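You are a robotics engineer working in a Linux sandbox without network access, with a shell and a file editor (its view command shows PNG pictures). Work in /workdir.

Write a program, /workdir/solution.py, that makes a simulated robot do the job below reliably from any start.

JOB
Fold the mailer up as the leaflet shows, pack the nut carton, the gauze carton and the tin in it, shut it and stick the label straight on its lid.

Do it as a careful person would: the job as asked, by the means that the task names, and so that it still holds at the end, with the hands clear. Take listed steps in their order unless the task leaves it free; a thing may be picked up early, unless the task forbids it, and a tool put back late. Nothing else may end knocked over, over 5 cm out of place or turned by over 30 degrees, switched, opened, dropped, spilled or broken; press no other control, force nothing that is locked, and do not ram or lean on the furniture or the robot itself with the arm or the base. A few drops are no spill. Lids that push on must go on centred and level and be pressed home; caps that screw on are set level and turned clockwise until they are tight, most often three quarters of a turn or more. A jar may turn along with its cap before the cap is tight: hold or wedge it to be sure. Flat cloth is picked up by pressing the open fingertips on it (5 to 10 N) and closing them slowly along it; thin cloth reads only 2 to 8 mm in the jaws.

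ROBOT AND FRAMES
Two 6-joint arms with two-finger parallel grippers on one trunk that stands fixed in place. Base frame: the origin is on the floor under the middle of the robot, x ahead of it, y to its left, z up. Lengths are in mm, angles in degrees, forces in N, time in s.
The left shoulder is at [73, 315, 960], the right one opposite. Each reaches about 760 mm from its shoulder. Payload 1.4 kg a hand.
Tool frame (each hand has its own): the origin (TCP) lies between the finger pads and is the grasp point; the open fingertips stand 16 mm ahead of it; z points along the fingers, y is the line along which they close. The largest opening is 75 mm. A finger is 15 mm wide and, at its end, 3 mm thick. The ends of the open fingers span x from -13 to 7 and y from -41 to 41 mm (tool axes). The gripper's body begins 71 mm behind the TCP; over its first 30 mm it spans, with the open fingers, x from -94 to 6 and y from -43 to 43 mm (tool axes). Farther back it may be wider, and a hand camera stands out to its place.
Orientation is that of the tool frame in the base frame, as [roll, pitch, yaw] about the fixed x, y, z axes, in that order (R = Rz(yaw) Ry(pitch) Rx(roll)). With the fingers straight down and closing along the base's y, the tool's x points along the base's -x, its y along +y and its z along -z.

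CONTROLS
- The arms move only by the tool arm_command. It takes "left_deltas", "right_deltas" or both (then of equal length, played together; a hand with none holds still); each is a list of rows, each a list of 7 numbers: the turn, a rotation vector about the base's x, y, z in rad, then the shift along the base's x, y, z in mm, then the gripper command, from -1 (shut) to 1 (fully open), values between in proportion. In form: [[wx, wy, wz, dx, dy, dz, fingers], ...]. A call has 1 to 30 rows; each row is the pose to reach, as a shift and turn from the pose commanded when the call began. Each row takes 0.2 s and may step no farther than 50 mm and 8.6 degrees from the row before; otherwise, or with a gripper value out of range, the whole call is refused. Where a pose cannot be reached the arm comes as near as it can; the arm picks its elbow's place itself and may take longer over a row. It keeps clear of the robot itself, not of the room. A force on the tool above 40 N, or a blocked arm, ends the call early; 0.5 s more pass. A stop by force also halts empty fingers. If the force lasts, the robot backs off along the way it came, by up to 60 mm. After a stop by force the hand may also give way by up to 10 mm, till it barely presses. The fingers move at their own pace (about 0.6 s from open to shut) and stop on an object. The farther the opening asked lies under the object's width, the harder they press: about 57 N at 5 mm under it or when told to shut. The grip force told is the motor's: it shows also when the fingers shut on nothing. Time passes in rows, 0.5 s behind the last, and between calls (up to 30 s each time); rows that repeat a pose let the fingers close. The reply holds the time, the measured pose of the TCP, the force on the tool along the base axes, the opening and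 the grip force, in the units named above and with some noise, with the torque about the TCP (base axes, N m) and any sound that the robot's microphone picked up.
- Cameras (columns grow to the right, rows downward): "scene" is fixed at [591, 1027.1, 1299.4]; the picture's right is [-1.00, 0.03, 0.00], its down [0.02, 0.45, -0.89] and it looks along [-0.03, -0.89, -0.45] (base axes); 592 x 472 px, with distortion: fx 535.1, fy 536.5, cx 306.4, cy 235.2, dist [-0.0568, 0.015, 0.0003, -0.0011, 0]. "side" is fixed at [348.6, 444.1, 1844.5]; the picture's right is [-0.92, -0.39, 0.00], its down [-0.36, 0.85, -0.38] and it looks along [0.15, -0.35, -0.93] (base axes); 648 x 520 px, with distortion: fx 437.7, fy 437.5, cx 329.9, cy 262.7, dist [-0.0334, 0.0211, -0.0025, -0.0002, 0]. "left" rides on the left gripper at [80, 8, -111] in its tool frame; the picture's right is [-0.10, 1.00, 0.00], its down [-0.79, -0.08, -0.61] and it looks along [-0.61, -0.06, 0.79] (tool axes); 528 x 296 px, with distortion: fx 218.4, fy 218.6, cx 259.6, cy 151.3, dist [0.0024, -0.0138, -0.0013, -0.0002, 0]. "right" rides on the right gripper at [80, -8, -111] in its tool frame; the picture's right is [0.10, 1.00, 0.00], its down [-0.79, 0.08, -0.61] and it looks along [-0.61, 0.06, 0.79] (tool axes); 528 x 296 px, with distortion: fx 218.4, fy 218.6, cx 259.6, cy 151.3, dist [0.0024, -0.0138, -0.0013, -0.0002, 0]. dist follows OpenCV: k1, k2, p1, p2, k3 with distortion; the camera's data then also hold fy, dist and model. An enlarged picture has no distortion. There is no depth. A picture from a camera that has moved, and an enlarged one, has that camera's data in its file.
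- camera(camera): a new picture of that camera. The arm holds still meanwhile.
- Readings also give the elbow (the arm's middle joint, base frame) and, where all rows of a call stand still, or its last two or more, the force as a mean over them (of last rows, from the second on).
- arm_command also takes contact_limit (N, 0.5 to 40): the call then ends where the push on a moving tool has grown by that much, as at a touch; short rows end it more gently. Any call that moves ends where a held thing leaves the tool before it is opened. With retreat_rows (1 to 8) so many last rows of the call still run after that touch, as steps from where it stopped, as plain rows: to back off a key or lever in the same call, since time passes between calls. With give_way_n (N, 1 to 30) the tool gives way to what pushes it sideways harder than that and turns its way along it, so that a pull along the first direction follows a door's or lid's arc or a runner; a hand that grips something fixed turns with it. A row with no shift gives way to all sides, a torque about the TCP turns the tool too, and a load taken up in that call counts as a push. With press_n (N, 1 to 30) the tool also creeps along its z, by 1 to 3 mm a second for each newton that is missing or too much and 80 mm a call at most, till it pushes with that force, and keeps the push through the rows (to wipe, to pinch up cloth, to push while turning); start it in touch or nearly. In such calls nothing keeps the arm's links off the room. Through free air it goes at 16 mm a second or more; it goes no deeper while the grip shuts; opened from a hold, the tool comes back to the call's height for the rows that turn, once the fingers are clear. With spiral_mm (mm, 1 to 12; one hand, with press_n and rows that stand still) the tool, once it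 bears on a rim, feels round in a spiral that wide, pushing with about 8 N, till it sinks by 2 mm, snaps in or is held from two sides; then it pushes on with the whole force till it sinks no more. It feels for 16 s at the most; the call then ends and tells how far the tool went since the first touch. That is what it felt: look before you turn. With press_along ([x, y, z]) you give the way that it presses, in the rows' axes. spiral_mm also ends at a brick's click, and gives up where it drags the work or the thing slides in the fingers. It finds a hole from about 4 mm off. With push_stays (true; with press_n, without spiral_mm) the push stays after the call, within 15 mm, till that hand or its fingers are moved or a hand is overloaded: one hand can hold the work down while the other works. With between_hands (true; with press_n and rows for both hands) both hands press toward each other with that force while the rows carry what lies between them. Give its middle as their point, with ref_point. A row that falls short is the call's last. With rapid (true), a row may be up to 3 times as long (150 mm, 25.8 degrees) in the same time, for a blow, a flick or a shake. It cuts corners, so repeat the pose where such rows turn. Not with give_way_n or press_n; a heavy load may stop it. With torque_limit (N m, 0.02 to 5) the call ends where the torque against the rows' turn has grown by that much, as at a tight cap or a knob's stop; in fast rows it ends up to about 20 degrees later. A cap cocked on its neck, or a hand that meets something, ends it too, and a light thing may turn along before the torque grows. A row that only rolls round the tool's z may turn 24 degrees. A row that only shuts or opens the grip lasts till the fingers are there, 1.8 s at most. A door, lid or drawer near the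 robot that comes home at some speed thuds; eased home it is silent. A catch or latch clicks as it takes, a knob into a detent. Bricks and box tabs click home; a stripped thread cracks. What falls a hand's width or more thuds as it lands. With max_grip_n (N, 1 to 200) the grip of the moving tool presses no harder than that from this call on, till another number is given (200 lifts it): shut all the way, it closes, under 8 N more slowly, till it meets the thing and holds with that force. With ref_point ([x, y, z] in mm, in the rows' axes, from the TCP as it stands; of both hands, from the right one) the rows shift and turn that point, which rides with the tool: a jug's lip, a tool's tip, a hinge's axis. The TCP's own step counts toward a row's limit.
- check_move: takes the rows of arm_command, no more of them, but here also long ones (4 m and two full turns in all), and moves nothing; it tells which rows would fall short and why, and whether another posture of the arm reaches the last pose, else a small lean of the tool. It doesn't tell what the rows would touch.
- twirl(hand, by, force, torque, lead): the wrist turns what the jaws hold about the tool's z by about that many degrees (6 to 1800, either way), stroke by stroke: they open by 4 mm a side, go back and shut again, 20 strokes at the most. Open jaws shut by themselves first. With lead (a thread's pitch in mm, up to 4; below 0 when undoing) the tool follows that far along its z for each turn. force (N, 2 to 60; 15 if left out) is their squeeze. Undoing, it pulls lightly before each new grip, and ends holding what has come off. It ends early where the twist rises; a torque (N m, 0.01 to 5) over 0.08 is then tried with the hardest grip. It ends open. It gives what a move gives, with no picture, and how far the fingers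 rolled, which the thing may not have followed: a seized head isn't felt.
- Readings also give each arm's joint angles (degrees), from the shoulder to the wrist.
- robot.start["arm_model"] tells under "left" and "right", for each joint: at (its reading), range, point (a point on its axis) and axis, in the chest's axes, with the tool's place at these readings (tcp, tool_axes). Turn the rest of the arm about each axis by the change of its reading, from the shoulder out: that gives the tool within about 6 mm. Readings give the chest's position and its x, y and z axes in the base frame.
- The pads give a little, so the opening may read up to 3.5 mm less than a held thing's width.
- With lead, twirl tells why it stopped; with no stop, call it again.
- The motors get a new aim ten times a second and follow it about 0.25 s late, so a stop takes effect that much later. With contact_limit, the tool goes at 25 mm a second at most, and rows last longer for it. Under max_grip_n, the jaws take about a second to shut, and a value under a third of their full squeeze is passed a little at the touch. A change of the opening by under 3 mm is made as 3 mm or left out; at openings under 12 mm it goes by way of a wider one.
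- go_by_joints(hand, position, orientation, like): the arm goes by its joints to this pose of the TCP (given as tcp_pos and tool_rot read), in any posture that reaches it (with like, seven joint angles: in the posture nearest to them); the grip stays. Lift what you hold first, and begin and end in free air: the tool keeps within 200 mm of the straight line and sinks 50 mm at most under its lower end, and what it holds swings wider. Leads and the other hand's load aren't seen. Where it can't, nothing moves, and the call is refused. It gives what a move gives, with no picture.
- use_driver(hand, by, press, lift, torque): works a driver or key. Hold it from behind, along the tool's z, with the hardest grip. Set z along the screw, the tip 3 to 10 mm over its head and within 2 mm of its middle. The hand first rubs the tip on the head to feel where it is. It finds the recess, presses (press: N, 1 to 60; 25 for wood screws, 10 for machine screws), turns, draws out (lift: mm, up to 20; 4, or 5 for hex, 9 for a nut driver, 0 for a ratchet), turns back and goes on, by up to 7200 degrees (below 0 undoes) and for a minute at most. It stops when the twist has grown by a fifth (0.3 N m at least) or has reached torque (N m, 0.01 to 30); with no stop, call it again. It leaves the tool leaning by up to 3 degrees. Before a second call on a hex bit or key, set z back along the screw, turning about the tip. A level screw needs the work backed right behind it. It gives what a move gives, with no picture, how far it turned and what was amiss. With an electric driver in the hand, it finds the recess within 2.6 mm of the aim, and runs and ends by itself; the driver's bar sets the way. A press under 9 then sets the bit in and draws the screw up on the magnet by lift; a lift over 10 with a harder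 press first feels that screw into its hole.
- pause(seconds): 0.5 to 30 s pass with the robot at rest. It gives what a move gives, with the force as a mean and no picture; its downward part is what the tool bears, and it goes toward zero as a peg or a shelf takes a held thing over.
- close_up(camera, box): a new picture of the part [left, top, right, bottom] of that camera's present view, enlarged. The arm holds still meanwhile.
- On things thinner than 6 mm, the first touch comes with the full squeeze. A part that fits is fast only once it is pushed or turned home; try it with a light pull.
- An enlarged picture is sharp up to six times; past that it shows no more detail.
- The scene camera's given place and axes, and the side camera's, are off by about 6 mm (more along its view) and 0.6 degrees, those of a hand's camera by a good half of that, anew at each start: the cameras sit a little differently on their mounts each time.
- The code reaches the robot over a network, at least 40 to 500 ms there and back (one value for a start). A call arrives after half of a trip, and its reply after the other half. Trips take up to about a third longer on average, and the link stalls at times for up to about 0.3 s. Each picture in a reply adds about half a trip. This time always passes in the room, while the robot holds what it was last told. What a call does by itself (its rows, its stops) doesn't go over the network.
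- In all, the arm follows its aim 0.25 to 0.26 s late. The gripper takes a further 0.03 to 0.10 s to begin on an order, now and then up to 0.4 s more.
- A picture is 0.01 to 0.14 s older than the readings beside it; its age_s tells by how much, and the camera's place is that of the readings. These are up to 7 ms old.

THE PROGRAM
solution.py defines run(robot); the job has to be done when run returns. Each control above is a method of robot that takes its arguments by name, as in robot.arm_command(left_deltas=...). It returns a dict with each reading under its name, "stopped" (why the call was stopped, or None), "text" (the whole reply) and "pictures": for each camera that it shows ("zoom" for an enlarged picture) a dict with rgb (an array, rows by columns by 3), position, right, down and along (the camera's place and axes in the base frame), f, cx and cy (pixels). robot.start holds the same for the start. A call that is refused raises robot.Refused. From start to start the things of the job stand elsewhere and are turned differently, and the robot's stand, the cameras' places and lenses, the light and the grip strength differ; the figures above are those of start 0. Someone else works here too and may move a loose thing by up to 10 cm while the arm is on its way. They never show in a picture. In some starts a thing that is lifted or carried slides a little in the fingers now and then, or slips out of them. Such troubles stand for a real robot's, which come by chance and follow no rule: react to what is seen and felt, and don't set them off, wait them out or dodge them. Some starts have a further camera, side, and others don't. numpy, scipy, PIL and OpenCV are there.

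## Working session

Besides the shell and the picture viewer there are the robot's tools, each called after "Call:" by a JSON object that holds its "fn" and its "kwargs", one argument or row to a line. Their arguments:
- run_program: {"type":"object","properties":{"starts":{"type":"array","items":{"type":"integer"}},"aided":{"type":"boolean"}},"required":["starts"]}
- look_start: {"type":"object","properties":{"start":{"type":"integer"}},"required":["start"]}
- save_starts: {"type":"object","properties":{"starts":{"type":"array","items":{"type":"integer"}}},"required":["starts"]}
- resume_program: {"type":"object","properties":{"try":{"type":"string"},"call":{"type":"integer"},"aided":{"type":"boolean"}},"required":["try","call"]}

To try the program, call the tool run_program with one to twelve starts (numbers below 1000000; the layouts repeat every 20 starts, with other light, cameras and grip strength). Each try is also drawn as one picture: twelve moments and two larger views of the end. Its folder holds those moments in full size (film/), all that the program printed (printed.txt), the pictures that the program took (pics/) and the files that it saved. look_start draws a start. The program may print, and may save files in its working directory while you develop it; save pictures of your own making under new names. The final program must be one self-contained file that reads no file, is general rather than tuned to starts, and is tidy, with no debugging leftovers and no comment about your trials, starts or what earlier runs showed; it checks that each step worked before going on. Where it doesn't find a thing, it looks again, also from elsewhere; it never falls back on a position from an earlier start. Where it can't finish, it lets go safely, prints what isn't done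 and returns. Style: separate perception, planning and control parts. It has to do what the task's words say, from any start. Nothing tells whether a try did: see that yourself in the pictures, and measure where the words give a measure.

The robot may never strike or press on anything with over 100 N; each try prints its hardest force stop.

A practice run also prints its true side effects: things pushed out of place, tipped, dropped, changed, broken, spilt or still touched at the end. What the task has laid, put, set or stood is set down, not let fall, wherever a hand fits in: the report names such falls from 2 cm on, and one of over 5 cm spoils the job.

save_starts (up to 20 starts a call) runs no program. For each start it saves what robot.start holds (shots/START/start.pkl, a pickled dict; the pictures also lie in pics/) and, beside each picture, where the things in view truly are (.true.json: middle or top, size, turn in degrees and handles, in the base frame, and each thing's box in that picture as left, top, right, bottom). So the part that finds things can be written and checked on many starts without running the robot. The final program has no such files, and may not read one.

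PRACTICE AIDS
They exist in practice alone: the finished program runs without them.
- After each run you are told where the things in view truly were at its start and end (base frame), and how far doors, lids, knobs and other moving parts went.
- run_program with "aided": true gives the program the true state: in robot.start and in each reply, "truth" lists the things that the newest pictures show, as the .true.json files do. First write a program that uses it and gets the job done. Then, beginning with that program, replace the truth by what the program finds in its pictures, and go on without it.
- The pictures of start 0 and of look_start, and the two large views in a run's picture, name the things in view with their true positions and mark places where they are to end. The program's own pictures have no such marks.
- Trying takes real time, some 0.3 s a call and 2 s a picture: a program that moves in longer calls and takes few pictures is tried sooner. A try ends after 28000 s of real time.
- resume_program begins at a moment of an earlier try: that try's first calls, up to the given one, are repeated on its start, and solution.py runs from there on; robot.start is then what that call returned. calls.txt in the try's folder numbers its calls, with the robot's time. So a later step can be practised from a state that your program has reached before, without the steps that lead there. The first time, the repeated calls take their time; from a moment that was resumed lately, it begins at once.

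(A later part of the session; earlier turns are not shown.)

```bash
cd /workdir
cat >> /tmp/tr.py <<'E'
def get(run,n):
    d=[d for d in load(f'runs/{run}/views.pkl') if d['tag']==f'look{n}'][0];w,vs=reload(d)
    for k,a in d['fresh'].items(): w.expect(k,a,.5)
    w.expect('tilt',d['mailer']['tilt'],1);w.observe(vs,4);return w,vs
def draw(w,vs):
    ims=[]
    for v in vs[:3]:
        im=v.rgb.copy();_,px,_,_,seen=w.edges_in(v,w.panels())
        for p in px[seen][::2]: cv2.circle(im,(int(round(p[0])),int(round(p[1]))),0,(255,0,0),-1)
        ims.append(im)
    sheet(ims+[np.dstack([np.uint8(v.card*255*(1-.5*v.mask))]*3) for v in vs[:3]],size=(480,360))
E
(cat /tmp/tr.py; echo "w,vs=get('076_start28',16);draw(w,vs);print([(v.camera,v.rgb.shape,v.f[0]) for v in vs],w.palettes)") | python3 -
```

```text
[('left', (296, 528, 3), np.float64(378.4)), ('scene', (476, 592, 3), np.float64(1794.3)), ('side', (520, 648, 3), np.float64(1408.3))] {'left': (array([182., 176., 157.]), np.float64(0.13370999063065303)), 'right': (array([179., 180., 171.]), np.float64(0.13847802630507952)), 'scene': (array([189., 179., 161.]), np.float64(0.13154586766658413)), 'side': (array([169., 162., 148.]), np.float64(0.17377609482424594))}
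```

View /tmp/m.jpg

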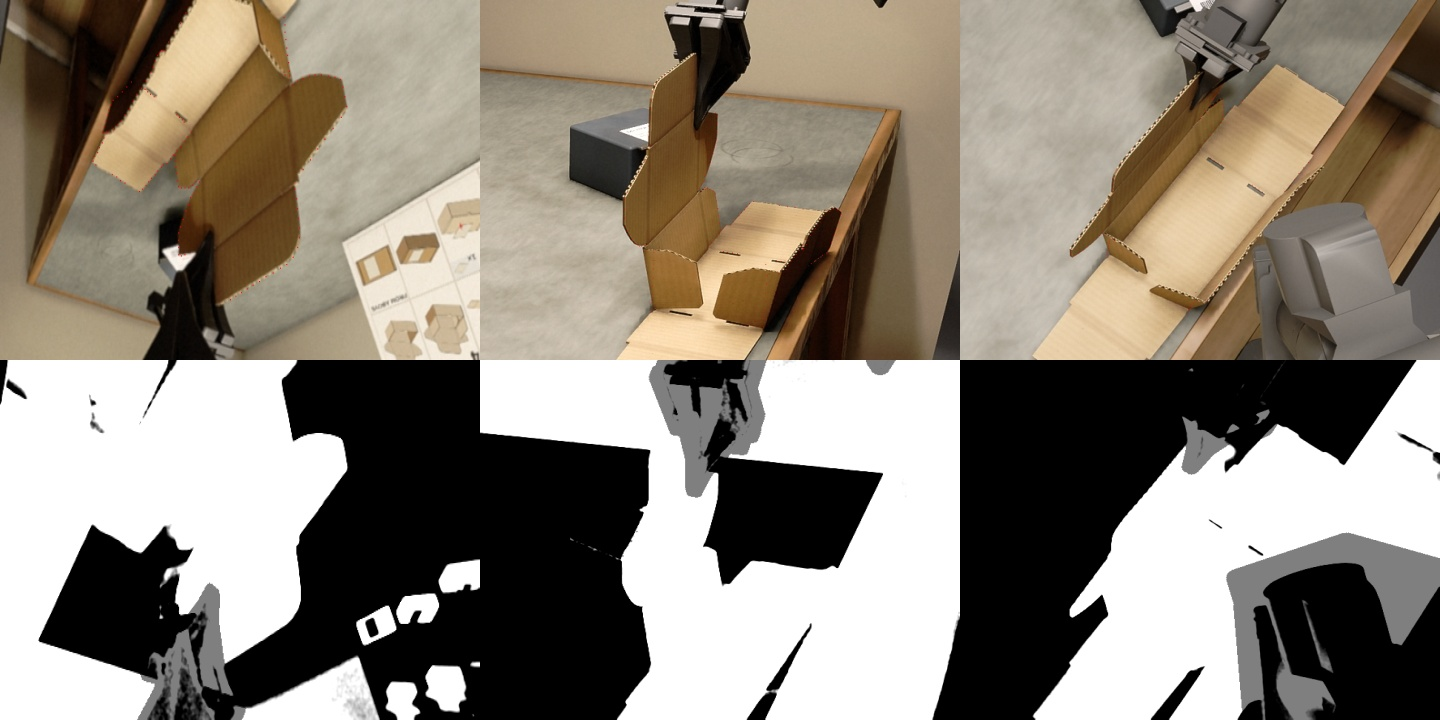

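```bash
cd /workdir && python3 - <<'E'
exec(open('/tmp/sub.py').read())
put('world','_edge_samples','''
def _neighbour(name, spot):
    """The panel that is creased to this one at a spot of its outline."""
    kin = [other for other in PANELS if PANELS[other][0] == name or PANELS[name][0] == other]
    return max(kin, key=lambda other: cv2.pointPolygonTest(np.float32(PANELS[other][3]), tuple(spot), True))


def _edge_samples():
    """Points along the panels' outlines: panel index, its neighbour's (its own at a cut edge), place in the flat
    blank, outward normal."""
    rows = []
    for index, (name, (_, _, _, outline, creased)) in enumerate(PANELS.items()):
        o = np.array(outline, float)
        turn = np.sign(cv2.contourArea(o.astype(np.float32), True))
        for i, (a, b) in enumerate(zip(o, np.roll(o, -1, 0))):
            length = np.linalg.norm(b - a)
            if length < 5 or (name.startswith('inner') and i in (3, 7)):
                continue
            mate = list(PANELS).index(_neighbour(name, (a + b) / 2)) if i in creased else index
            n, t = int(length / (5 if mate == index else 8)) + 1, (b - a) / length
            rows += [(index, mate, *(a + (b - a) * (j + .5) / n), turn * t[1], -turn * t[0]) for j in range(n)]
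    rows += [(0, 0, k * x, j * y, k * n, 0) for k in (-1, 1) for j in (-1, 1) for y in (21, 26, 31, 36)
             for x, n in ((78.7, 1), (83.4, -1))]
    rows = np.array(rows)
    return rows[:, 0].astype(int), rows[:, 1].astype(int), rows[:, 2:4], rows[:, 4:6]
''')
sub('world','EDGE_PANEL, EDGE_POINT, EDGE_NORMAL = _edge','EDGE_PANEL, EDGE_MATE, EDGE_POINT, EDGE_NORMAL = _edge')
sub('world',"""        F = np.array([frames[name] for name in PANELS])[panel]
""","""        F, mate = np.array([frames[name] for name in PANELS])[[panel, EDGE_MATE[which]]]
        creased = panel != EDGE_MATE[which]
        sharp = ~creased | ((F[:, :3, 2] * mate[:, :3, 2]).sum(1) < 0.75)
""")
sub('world',"""        points = points + face * CARD * (height > 0)[:, None]
""","""        points = points + face * CARD * (height > 0)[:, None] + out * (creased * np.where(height > 0, -1.7, 1))[:, None]
""")
sub('world',"seen &= sample(view.mask, pixels) == 0","seen &= sharp & (sample(view.mask, pixels) == 0)")
sub('world',"((under - pixels) * normals).sum(1), seen","((under - pixels) * normals).sum(1) * ~creased, seen")
sub('world',"""    strength = np.where((cut > 0.8)[:, None], np.maximum(darker, 0), np.maximum(darker, -0.6 * darker) + greyer)
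""","""    lit = sample(view.colour, at - 2 * normals[:, None])[..., 0] > 0.8
    strength = np.where((cut > 0.8)[:, None] & lit, np.maximum(darker, 0), np.maximum(darker, -0.6 * darker) + greyer)
""")
s=open('src/see.py').read()
a=s.index("                    states, panels = fold_choices(world, name)");b=s.index("            fit(world.ground, world.folds, 1.5)")
s=s[:a]+"                    search(name)\n"+s[b:]
s=s.replace("    def refine(place, folds):",'''    def search(name):
        states, panels = fold_choices(world, name)

        def merit(state):
            surprise = min(abs(state.get(name, world.folds[name]) - folds[name]) for folds in (expected, former))
            return likeness(world, views, state, panels, 1.5)[0].sum() - 3 * bool(state) - min(surprise, 40) / (8 if name in unsure else 3)
        for crease, angle in max([{}] + states, key=merit).items():
            world.expect(crease, angle)

    def refine(place, folds):''')
s=s.replace("edge_strength(view, pixels, normals, cut, reach * np.linspace(-1, 1, 7)).max(1)","edge_strength(view, pixels, normals, cut, np.linspace(-reach, reach + np.maximum(cut, 0)[:, None], 9)[..., 0].T).max(1)")
open('src/see.py','w').write(s)
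E
./mk.sh < /tmp/full.py; (cat /tmp/tr.py; echo "test('076_start28',range(6,25))") | OMP_NUM_THREADS=1 python3 - > /tmp/o1.txt &  (cat /tmp/tr.py; echo "test('076_start20',range(8,12));test('076_start21');test('076_start26',(5,6))") | OMP_NUM_THREADS=1 python3 - ; wait; cat /tmp/o1.txt
```

```text
8 0.62 1s [-4.  1. -1.] 1 ERR | chg | poor
9 0.61 3s [-4.  1. -0.] 0 ERR | chg | poor
10 0.62 19s [-3.  2. -1.] 0 ERR | chg tilt=19/0 | poor
11 0.57 17s [-4.  3. -0.] 0 ERR | chg tilt=24/0 | poor
1 0.63 1s [ 2. -1. -1.] -1 ERR | chg | poor
2 0.62 0s [ 2. -0. -1.] 0 ERR | chg | poor
3 0.63 2s [ 2. -1.  0.] -1 ERR | chg | poor
4 0.62 16s [ 2. -0.  0.] 0 ERR | chg tilt=17/0 B=17/30 | poor
5 0.59 5s [ 1. -0. -1.] 0 ERR beR=-34/1 | chg tilt=25/0 | poor beR
6 0.57 6s [ 3. -0. -0.] 0 ERR | chg tilt=26/0 | poor
5 0.62 3s [-9.  4. -0.] 0 ERR | chg | poor
6 0.61 18s [-9.  6. -0.] 1 ERR | chg tilt=20/0 | poor
6 0.62 1s [-6. -0. -0.] 0 ERR | chg | poor
7 0.61 3s [-7. -1.  0.] 0 ERR | chg | poor
8 0.60 4s [-6.  0. -1.] 0 ERR feL=3/0 | chg tilt=25/0 | poor
9 0.46 6s [-6. -0. -0.] 0 ERR feR=-7/-11 feL=13/-11 F=25/87 | chg tilt=25/0 | poor feL feR
10 0.58 4s [-6.  0.  1.] 0 ERR | chg | poor
11 0.56 0s [-7.  0.  1.] 0 ERR | chg | poor
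12 0.54 1s [-7. -0.  1.] 1 ERR | chg | poor
13 0.55 1s [-7. -0.  1.] 1 ERR | chg | poor
14 0.60 0s [-6. -0. -0.] 0 ERR | chg | poor
15 0.59 1s [-6. -0. -0.] 0 ERR | chg | poor
16 0.52 1s [-7. -0. -0.] 0 ERR | chg tL=76/90 | poor
17 0.49 1s [-7.  0.  1.] 0 ERR feL=88/76 | chg | poor tL
18 0.49 0s [-6.  0.  0.] 0 ERR beL=89/93 oL=93/0 tL=86/0 iL=102/0 | chg | poor tL
19 0.56 0s [-6. -2. -0.] 0 ERR | chg | poor
20 0.58 3s [-6. -2. -0.] 0 ERR | chg | poor
21 0.58 1s [-7. -1. -0.] 0 ERR | chg | poor
22 0.50 1s [-7. -1. -1.] 0 ERR beL=98/93 beR=83/67 | chg | poor tR iR
23 0.50 1s [-7. -1.  1.] 0 ERR beL=96/93 iL=-2/1 | chg | poor tR iR
24 0.44 2s [-6. -1.  1.] 0 ERR beR=95/67 tR=84/-0 oR=85/2 | chg | poor tR
```

```bash
cd /workdir && python3 - <<'E'
exec(open('/tmp/sub.py').read())
sub('see',"score < 0.05 * samples - 1)","score < 0.33 * samples - 1)")
sub('see',"+ 0.3 * card - 0.65","+ 0.3 * card - 0.65 - (points[:, 2] < TABLE - 4)")
sub('see',"""            for name in CREASES:
                if not name.startswith('top') and (name in (*searched, *poor) or (name in ('back', 'lid') and 'tuck' in poor)):
""","""            for name in sorted(CREASES, key='back'.__ne__):
                if name in searched or set(poor) & {name, *TELLTALES.get(name, ())}:
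""")
sub('see',"""        states, panels = fold_choices(world, name)

""","""        states, panels = fold_choices(world, name.replace('top', 'inner'))

""") if 0 else None
sub('see',"""    if name.startswith('inner'):
""","""    if name.startswith('top'):
        return [], []
    if name.startswith('inner'):
""")
sub('see',"GOOD_FIT = 0.3\n","GOOD_FIT = 0.42\nTELLTALES = {'back': ('base', 'tuck', 'lid'), 'lid': ('tuck',), 'front': ('front_earL', 'front_earR'), 'outerL': ('topL', 'innerL'),\n             'outerR': ('topR', 'innerR')}\n")
sub('job',"""        for name, value in states[-1].items():
            self.world.expect(name, value)
""","""        for name, value in ('tilt', 25), ('back', 25), ('front', 56):
            self.world.expect(name, value)
""")
sub('job',"""        for tag in ACROSS:
            self.world.expect(wall + '_ear' + tag, -5)
""","""        self.world.expect('tilt', self.world.folds['back'] * (self.world.folds['back'] < 45), 4)
        for tag in ACROSS:
            self.world.expect(wall + '_ear' + tag, -5)
""")
sub('see',"    unsure = [name for name in ANGLES if world.doubt(name) > 3.5]","    unsure = [name.replace('tilt', 'back') for name in ANGLES if world.doubt(name) > 3.5]")
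E
sed -i 's/a<.05\*b-1/a<.33*b-1/' /tmp/tr.py; ./mk.sh < /tmp/full.py; (cat /tmp/tr.py; echo "test('076_start28',(7,8,9,10,16,17,18,22,23,24))") | OMP_NUM_THREADS=1 python3 - > /tmp/o1.txt &  (cat /tmp/tr.py; echo "test('076_start21',(4,5,6));test('076_start28',(12,13,15,19),vec(60,-50,20))") | OMP_NUM_THREADS=1 python3 - ; wait; cat /tmp/o1.txt
```

```text
7 0.61 2s [-7. -1.  0.] 0 ERR | chg | poor
8 0.60 5s [-6.  0. -1.] 0 ERR feL=3/0 | chg tilt=25/0 | poor
9 0.55 6s [-6. -0.  0.] 0 ERR | chg tilt=26/0 | poor F
10 0.58 3s [-6.  0.  1.] 0 ERR | chg | poorTraceback (most recent call last):
  File "<stdin>", line 23, in <module>
  File "<stdin>", line 10, in test
  File "/workdir/lib.py", line 1545, in track_mailer
    results = [refine(world.ground, expected)]
               ~~~~~~^^^^^^^^^^^^^^^^^^^^^^^^
  File "/workdir/lib.py", line 1541, in refine
    search(name)
    ~~~~~~^^^^^^
  File "/workdir/lib.py", line 1531, in search
    for crease, angle in max([{}] + states, key=merit).items():
                         ~~~^^^^^^^^^^^^^^^^^^^^^^^^^^
  File "/workdir/lib.py", line 1530, in merit
    return likeness(world, views, state, panels, 1.5)[0].sum() - 3 * bool(state) - min(surprise, 40) / (8 if name in unsure else 3)
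           ~~~~~~~~^^^^^^^^^^^^^^^^^^^^^^^^^^^^^^^^^^
  File "/workdir/lib.py", line 1468, in likeness
    *edges, seen = world.edges_in(view, frames, which)
                   ~~~~~~~~~~~~~~^^^^^^^^^^^^^^^^^^^^^
  File "/workdir/lib.py", line 532, in edges_in
    seen &= sharp & (sample(view.mask, pixels) == 0)
                     ~~~~~~^^^^^^^^^^^^^^^^^^^
  File "/workdir/lib.py", line 291, in sample
    out = cv2.remap(image, flat[..., 0], flat[..., 1], cv2.INTER_LINEAR, borderMode=cv2.BORDER_REPLICATE)
cv2.error: OpenCV(4.12.0) /io/opencv/modules/imgproc/src/imgwarp.cpp:1703: error: (-215:Assertion failed) !_map1.empty() in function 'remap'

Traceback (most recent call last):
  File "<stdin>", line 23, in <module>
  File "<stdin>", line 10, in test
  File "/workdir/lib.py", line 1545, in track_mailer
    results = [refine(world.ground, expected)]
               ~~~~~~^^^^^^^^^^^^^^^^^^^^^^^^
  File "/workdir/lib.py", line 1541, in refine
    search(name)
    ~~~~~~^^^^^^
  File "/workdir/lib.py", line 1531, in search
    for crease, angle in max([{}] + states, key=merit).items():
                         ~~~^^^^^^^^^^^^^^^^^^^^^^^^^^
  File "/workdir/lib.py", line 1530, in merit
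    return likeness(world, views, state, panels, 1.5)[0].sum() - 3 * bool(state) - min(surprise, 40) / (8 if name in unsure else 3)
           ~~~~~~~~^^^^^^^^^^^^^^^^^^^^^^^^^^^^^^^^^^
  File "/workdir/lib.py", line 1468, in likeness
    *edges, seen = world.edges_in(view, frames, which)
                   ~~~~~~~~~~~~~~^^^^^^^^^^^^^^^^^^^^^
  File "/workdir/lib.py", line 532, in edges_in
    seen &= sharp & (sample(view.mask, pixels) == 0)
                     ~~~~~~^^^^^^^^^^^^^^^^^^^
  File "/workdir/lib.py", line 291, in sample
    out = cv2.remap(image, flat[..., 0], flat[..., 1], cv2.INTER_LINEAR, borderMode=cv2.BORDER_REPLICATE)
cv2.error: OpenCV(4.12.0) /io/opencv/modules/imgproc/src/imgwarp.cpp:1703: error: (-215:Assertion failed) !_map1.empty() in function 'remap'
```

```bash
cd /workdir && python3 - <<'E'
exec(open('/tmp/sub.py').read())
sub('see',"""    if name.startswith('top'):
        return [], []
""","")
sub('see',"for name in sorted(CREASES, key='back'.__ne__):","for name in SEARCH_ORDER:")
sub('see',"TELLTALES = ","SEARCH_ORDER = ['back'] + [name for name in CREASES if name not in ('back', 'topL', 'topR')]\nTELLTALES = ")
sub('model',"""    p = np.asarray(pixels, np.float32)
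""","""    p = np.asarray(pixels, np.float32)
    if not p.size:
        return np.zeros(p.shape[:-1] + image.shape[2:])
""")
E
./mk.sh < /tmp/full.py; (cat /tmp/tr.py; echo "test('076_start28',(16,17,18,22,23,24))") | OMP_NUM_THREADS=1 python3 - > /tmp/o1.txt 2>&1 &  (cat /tmp/tr.py; echo "test('076_start21',(4,5,6));test('076_start28',(12,13,15,19),vec(60,-50,20))") | OMP_NUM_THREADS=1 python3 - 2>&1 | tail -8; wait; tail -6 /tmp/o1.txt
python3 - <<'E'
from lib import *
D=load('runs/076_start28/views.pkl');ims=[]
for i,d in enumerate(D):
    if d['tag'].startswith('locate'): ims.append(reload(d)[1][0].rgb);k=i
ims=ims[:2];d=[d for d in D[k:] if d['tag'].startswith('look')][0];print(d['tag'])
ims+=[v.rgb for v in reload(d)[1]];sheet(ims,size=(480,290))
E
```

```text
4 0.62 17s [ 2. -0.  0.] 0 ERR | chg tilt=17/0 B=17/30 | poor
5 0.62 7s [ 2. -0. -1.] 0 ERR | chg tilt=25/0 | poor
6 0.57 7s [ 3. -0. -0.] 0 ERR | chg tilt=26/0 | poor
12 0.54 26s [-7. -0.  1.] 1 ERR | chg | poor
13 0.55 17s [-7. -0.  1.] 1 ERR | chg | poor
15 0.59 25s [-6. -0. -0.] 0 ERR | chg | poor
19 0.56 21s [-6. -2. -0.] 0 ERR | chg | poor
16 0.52 1s [-7. -0. -0.] 0 ERR | chg tL=76/90 | poor oL tL
17 0.49 1s [-6.  0.  1.] 0 ERR | chg | poor oL tL
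18 0.49 1s [-6.  0.  0.] 0 ERR beL=89/93 oL=93/0 tL=86/0 iL=102/0 | chg | poor tL iL
22 0.49 1s [-7. -1. -1.] 0 ERR beL=98/93 | chg tR=67/90 | poor feR tR iR
23 0.50 2s [-7. -1.  1.] 0 ERR beL=96/93 iL=-2/1 | chg | poor tR iR
24 0.56 2s [-6. -1.  1.] 0 ERR | chg iR=0/96 | poor
look27
```

View /tmp/m.jpg

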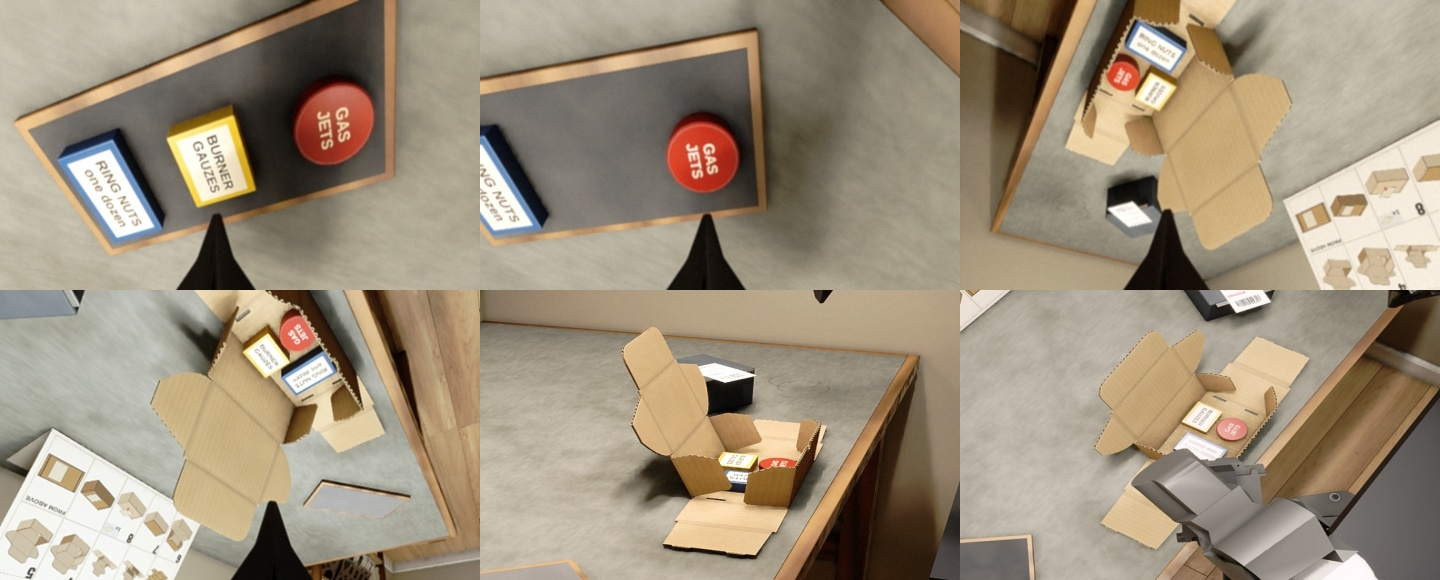

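```bash
cd /workdir; python3 - <<'E'
from lib import *
np.set_printoptions(precision=2)
D=load('runs/076_start28/views.pkl')
d=[d for d in D if d['tag'].startswith('locate')][0];w,(v,)=reload(d)
m=np.uint8(v.colour.min(2)>1.0);n,lab,st,c=cv2.connectedComponentsWithStats(m)
for i in range(1,n):
    if 1500<st[i,4]<9000:
        P=v.on_level(np.argwhere(lab==i)[:,::-1],TABLE+27);print(np.round(cv2.minAreaRect(np.float32(P[:,:2]))[0]),np.round(cv2.minAreaRect(np.float32(P[:,:2]))[1],1))
def f(c): c=c+.1;return np.stack([np.log(c[...,0]/c[...,1]),np.log(c[...,1]/c[...,2]),c.min(-1)-.1],-1)
def rep(v,T,off):
    o=[]
    for n,key in (('gauze carton',lambda F:F[:,1]-2*F[:,0]),('nut carton',lambda F:-F[:,0]-F[:,1]),('tin',lambda F:F[:,0]-F[:,1]),('label',lambda F:F[:,2])):
        P=np.array(T[n]['centre'])+vec(*off,8*(n!='label'))+np.mgrid[-38:39:2,-38:39:2,:1].reshape(3,-1).T;px,ok=v.sees(P)
        if ok.mean()>.9: F=f(sample(v.colour,px));o.append(f'{n[:3]}{np.median(F[np.argsort(-key(F))[:120]],0)}')
    return o
print('loc',*rep(v,d['truth'],(-6,0)))
d=[d for d in D if d['tag']=='look27'][0];w,vs=reload(d);print('box',*rep(vs[1],d['truth'],(-6,0)))
F=f(vs[1].colour[vs[1].card>.9]);print('card',[np.percentile(k,[50,99,99.9]) for k in (F[:,1]-2*F[:,0],F[:,0]-F[:,1],F[:,2])])
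T=pickle.load(open('truths.pkl','rb'))
for s in 20,21,22,23,26,31,39:
    w,vs=reload(load(f'runs/075_start{s}/views.pkl')[0]);w.x,w.cov,w.palettes=pickle.load(open(f'/tmp/sv{s}.pkl','rb'));o={}
    for v in vs[:8]:
        for t in rep(w.adopt(v),T[s%20],w.x[:2]-T[s%20]['mailer']['centre'][:2]):
            if (v.camera=='right')==(t[:3]=='lab'): o.setdefault(t[:3],[]).append(t)
    print(s,*[l[len(l)//2]+str(len(l)) for l in o.values()])
E
```

```text
[474. 455.] [44.9 33.9]
[521. 399.] [61.9 32.3]
loc gau[0.18 1.17 0.19] nut[-0.31 -0.37  0.57] tin[0.98 0.18 0.15]
box gau[0.14 0.53 0.43] nut[-0.16 -0.24  0.67] tin[0.72 0.14 0.49]
card [array([-0.06,  0.12,  0.42]), array([-0.06,  0.42,  0.59]), array([0.69, 1.09, 1.19])]
20 gau[0.17 0.7  0.25]2 nut[-0.22 -0.35  0.24]2 tin[0.95 0.14 0.12]3 lab[-0.02 -0.03  1.44]3
21 gau[0.15 0.64 0.39]2 nut[-0.26 -0.42  0.09]3 tin[1.21 0.16 0.16]2 lab[-0.02 -0.11  1.76]3
22 gau[0.16 0.69 0.4 ]2 nut[-0.22 -0.36  0.21]2 tin[1.13 0.27 0.26]1 lab[-0.03 -0.1   1.81]2
23 gau[0.1  0.52 0.56]2 nut[-0.23 -0.36  0.34]1 tin[1.04 0.17 0.27]2 lab[-0.   -0.02  1.69]2
26 gau[-0.    0.31  0.92]1 nut[-0.25 -0.36  0.42]2 tin[0.87 0.16 0.31]1 lab[-0.01 -0.11  1.57]3
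31 gau[0.19 0.88 0.29]2 nut[-0.32 -0.43  0.19]2 tin[1.21 0.24 0.18]2 lab[-0.01 -0.07  1.55]2
39 gau[-0.01  0.33  0.88]2 nut[-0.18 -0.33  0.5 ]2 tin[1.02 0.23 0.24]1 lab[-0.06 -0.12  1.54]2
```

```bash
cd /workdir && wc src/*.py && cat mk.sh fk.sh /tmp/sub.py /tmp/full.py; ls runs | tail -20
```

```text
   212   1285  11082 src/ctl.py
   170    582  11253 src/dev.py
   128    559   3690 src/geo.py
   558   2628  26563 src/job.py
   166   1160   8439 src/model.py
   698   5338  37301 src/plan.py
   196   1358  10793 src/see.py
   392   2607  19996 src/world.py
  2520  15517 129117 total
#!/bin/bash
# usage: mk.sh [run_dir checkpoint] < experiment   -> solution.py ; prints the call number to resume from
cd /workdir
cat src/geo.py src/model.py src/world.py $(ls src/see.py src/plan.py 2>/dev/null) src/ctl.py $(ls src/job.py 2>/dev/null) src/dev.py > lib.py
cp lib.py solution.py
if [ -n "$1" ]; then python3 - "$1" "$2" <<'PY'
import sys,glob,zlib,base64
d=glob.glob(f'runs/{sys.argv[1]}*')[0]
f=sorted(glob.glob(f'{d}/ck_{sys.argv[2]}_*.pkl'))[0];t=float(f.split('_')[-1][:-4])
L=[l.split() for l in open(d+'/calls.txt') if 'pause' in l]
print('resume',d.split('/')[1],'call',min(L,key=lambda l:abs(float(l[1])-t))[:2],t)
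open('solution.py','a').write(f"\nCK='{base64.b64encode(zlib.compress(open(f,'rb').read())).decode()}'\n")
PY
fi
cat >> solution.py
#!/bin/bash
cd /workdir; OMP_NUM_THREADS=1 python3 fake.py $1 2>&1 | grep -v '^ *[~^]' | awk '/^  File/{f=$0;getline;l=$0;next} {if(l!=""){print f;print l;l=""} print}'
def sub(f,a,b):
    f='/workdir/src/'+f+'.py';s=open(f).read();assert s.count(a)==1,(f,a[:40],s.count(a));open(f,'w').write(s.replace(a,b))
def put(f,name,text):
    """replace the def/class `name` (top level or method) by text; append if absent"""
    import re
    f='/workdir/src/'+f+'.py';s=open(f).read();m=re.search(r'^( *)(def|class) '+name+r'\b',s,re.M);text=text.strip('\n')
    if not m: s=s.rstrip('\n')+('\n\n' if text.startswith(' ') else '\n\n\n')+text+'\n'
    else:
        e=re.compile(r'\n+(?= {0,%d}\S)'%len(m.group(1))).search(s,m.end());end=e.start() if e else len(s.rstrip('\n'))
        s=s[:m.start()]+text+s[end:] if text else s[:m.start()].rstrip('\n')+s[end:]
    open(f,'w').write(s)
@guarded
def run(robot): fresh(robot).go()
071_start1
072_start1
073_start1
074_start1
075_start20
075_start21
075_start22
075_start23
075_start26
075_start28
075_start31
075_start39
076_start20
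076_start21
076_start22
076_start23
076_start26
076_start28
077_start28
078_start20
```

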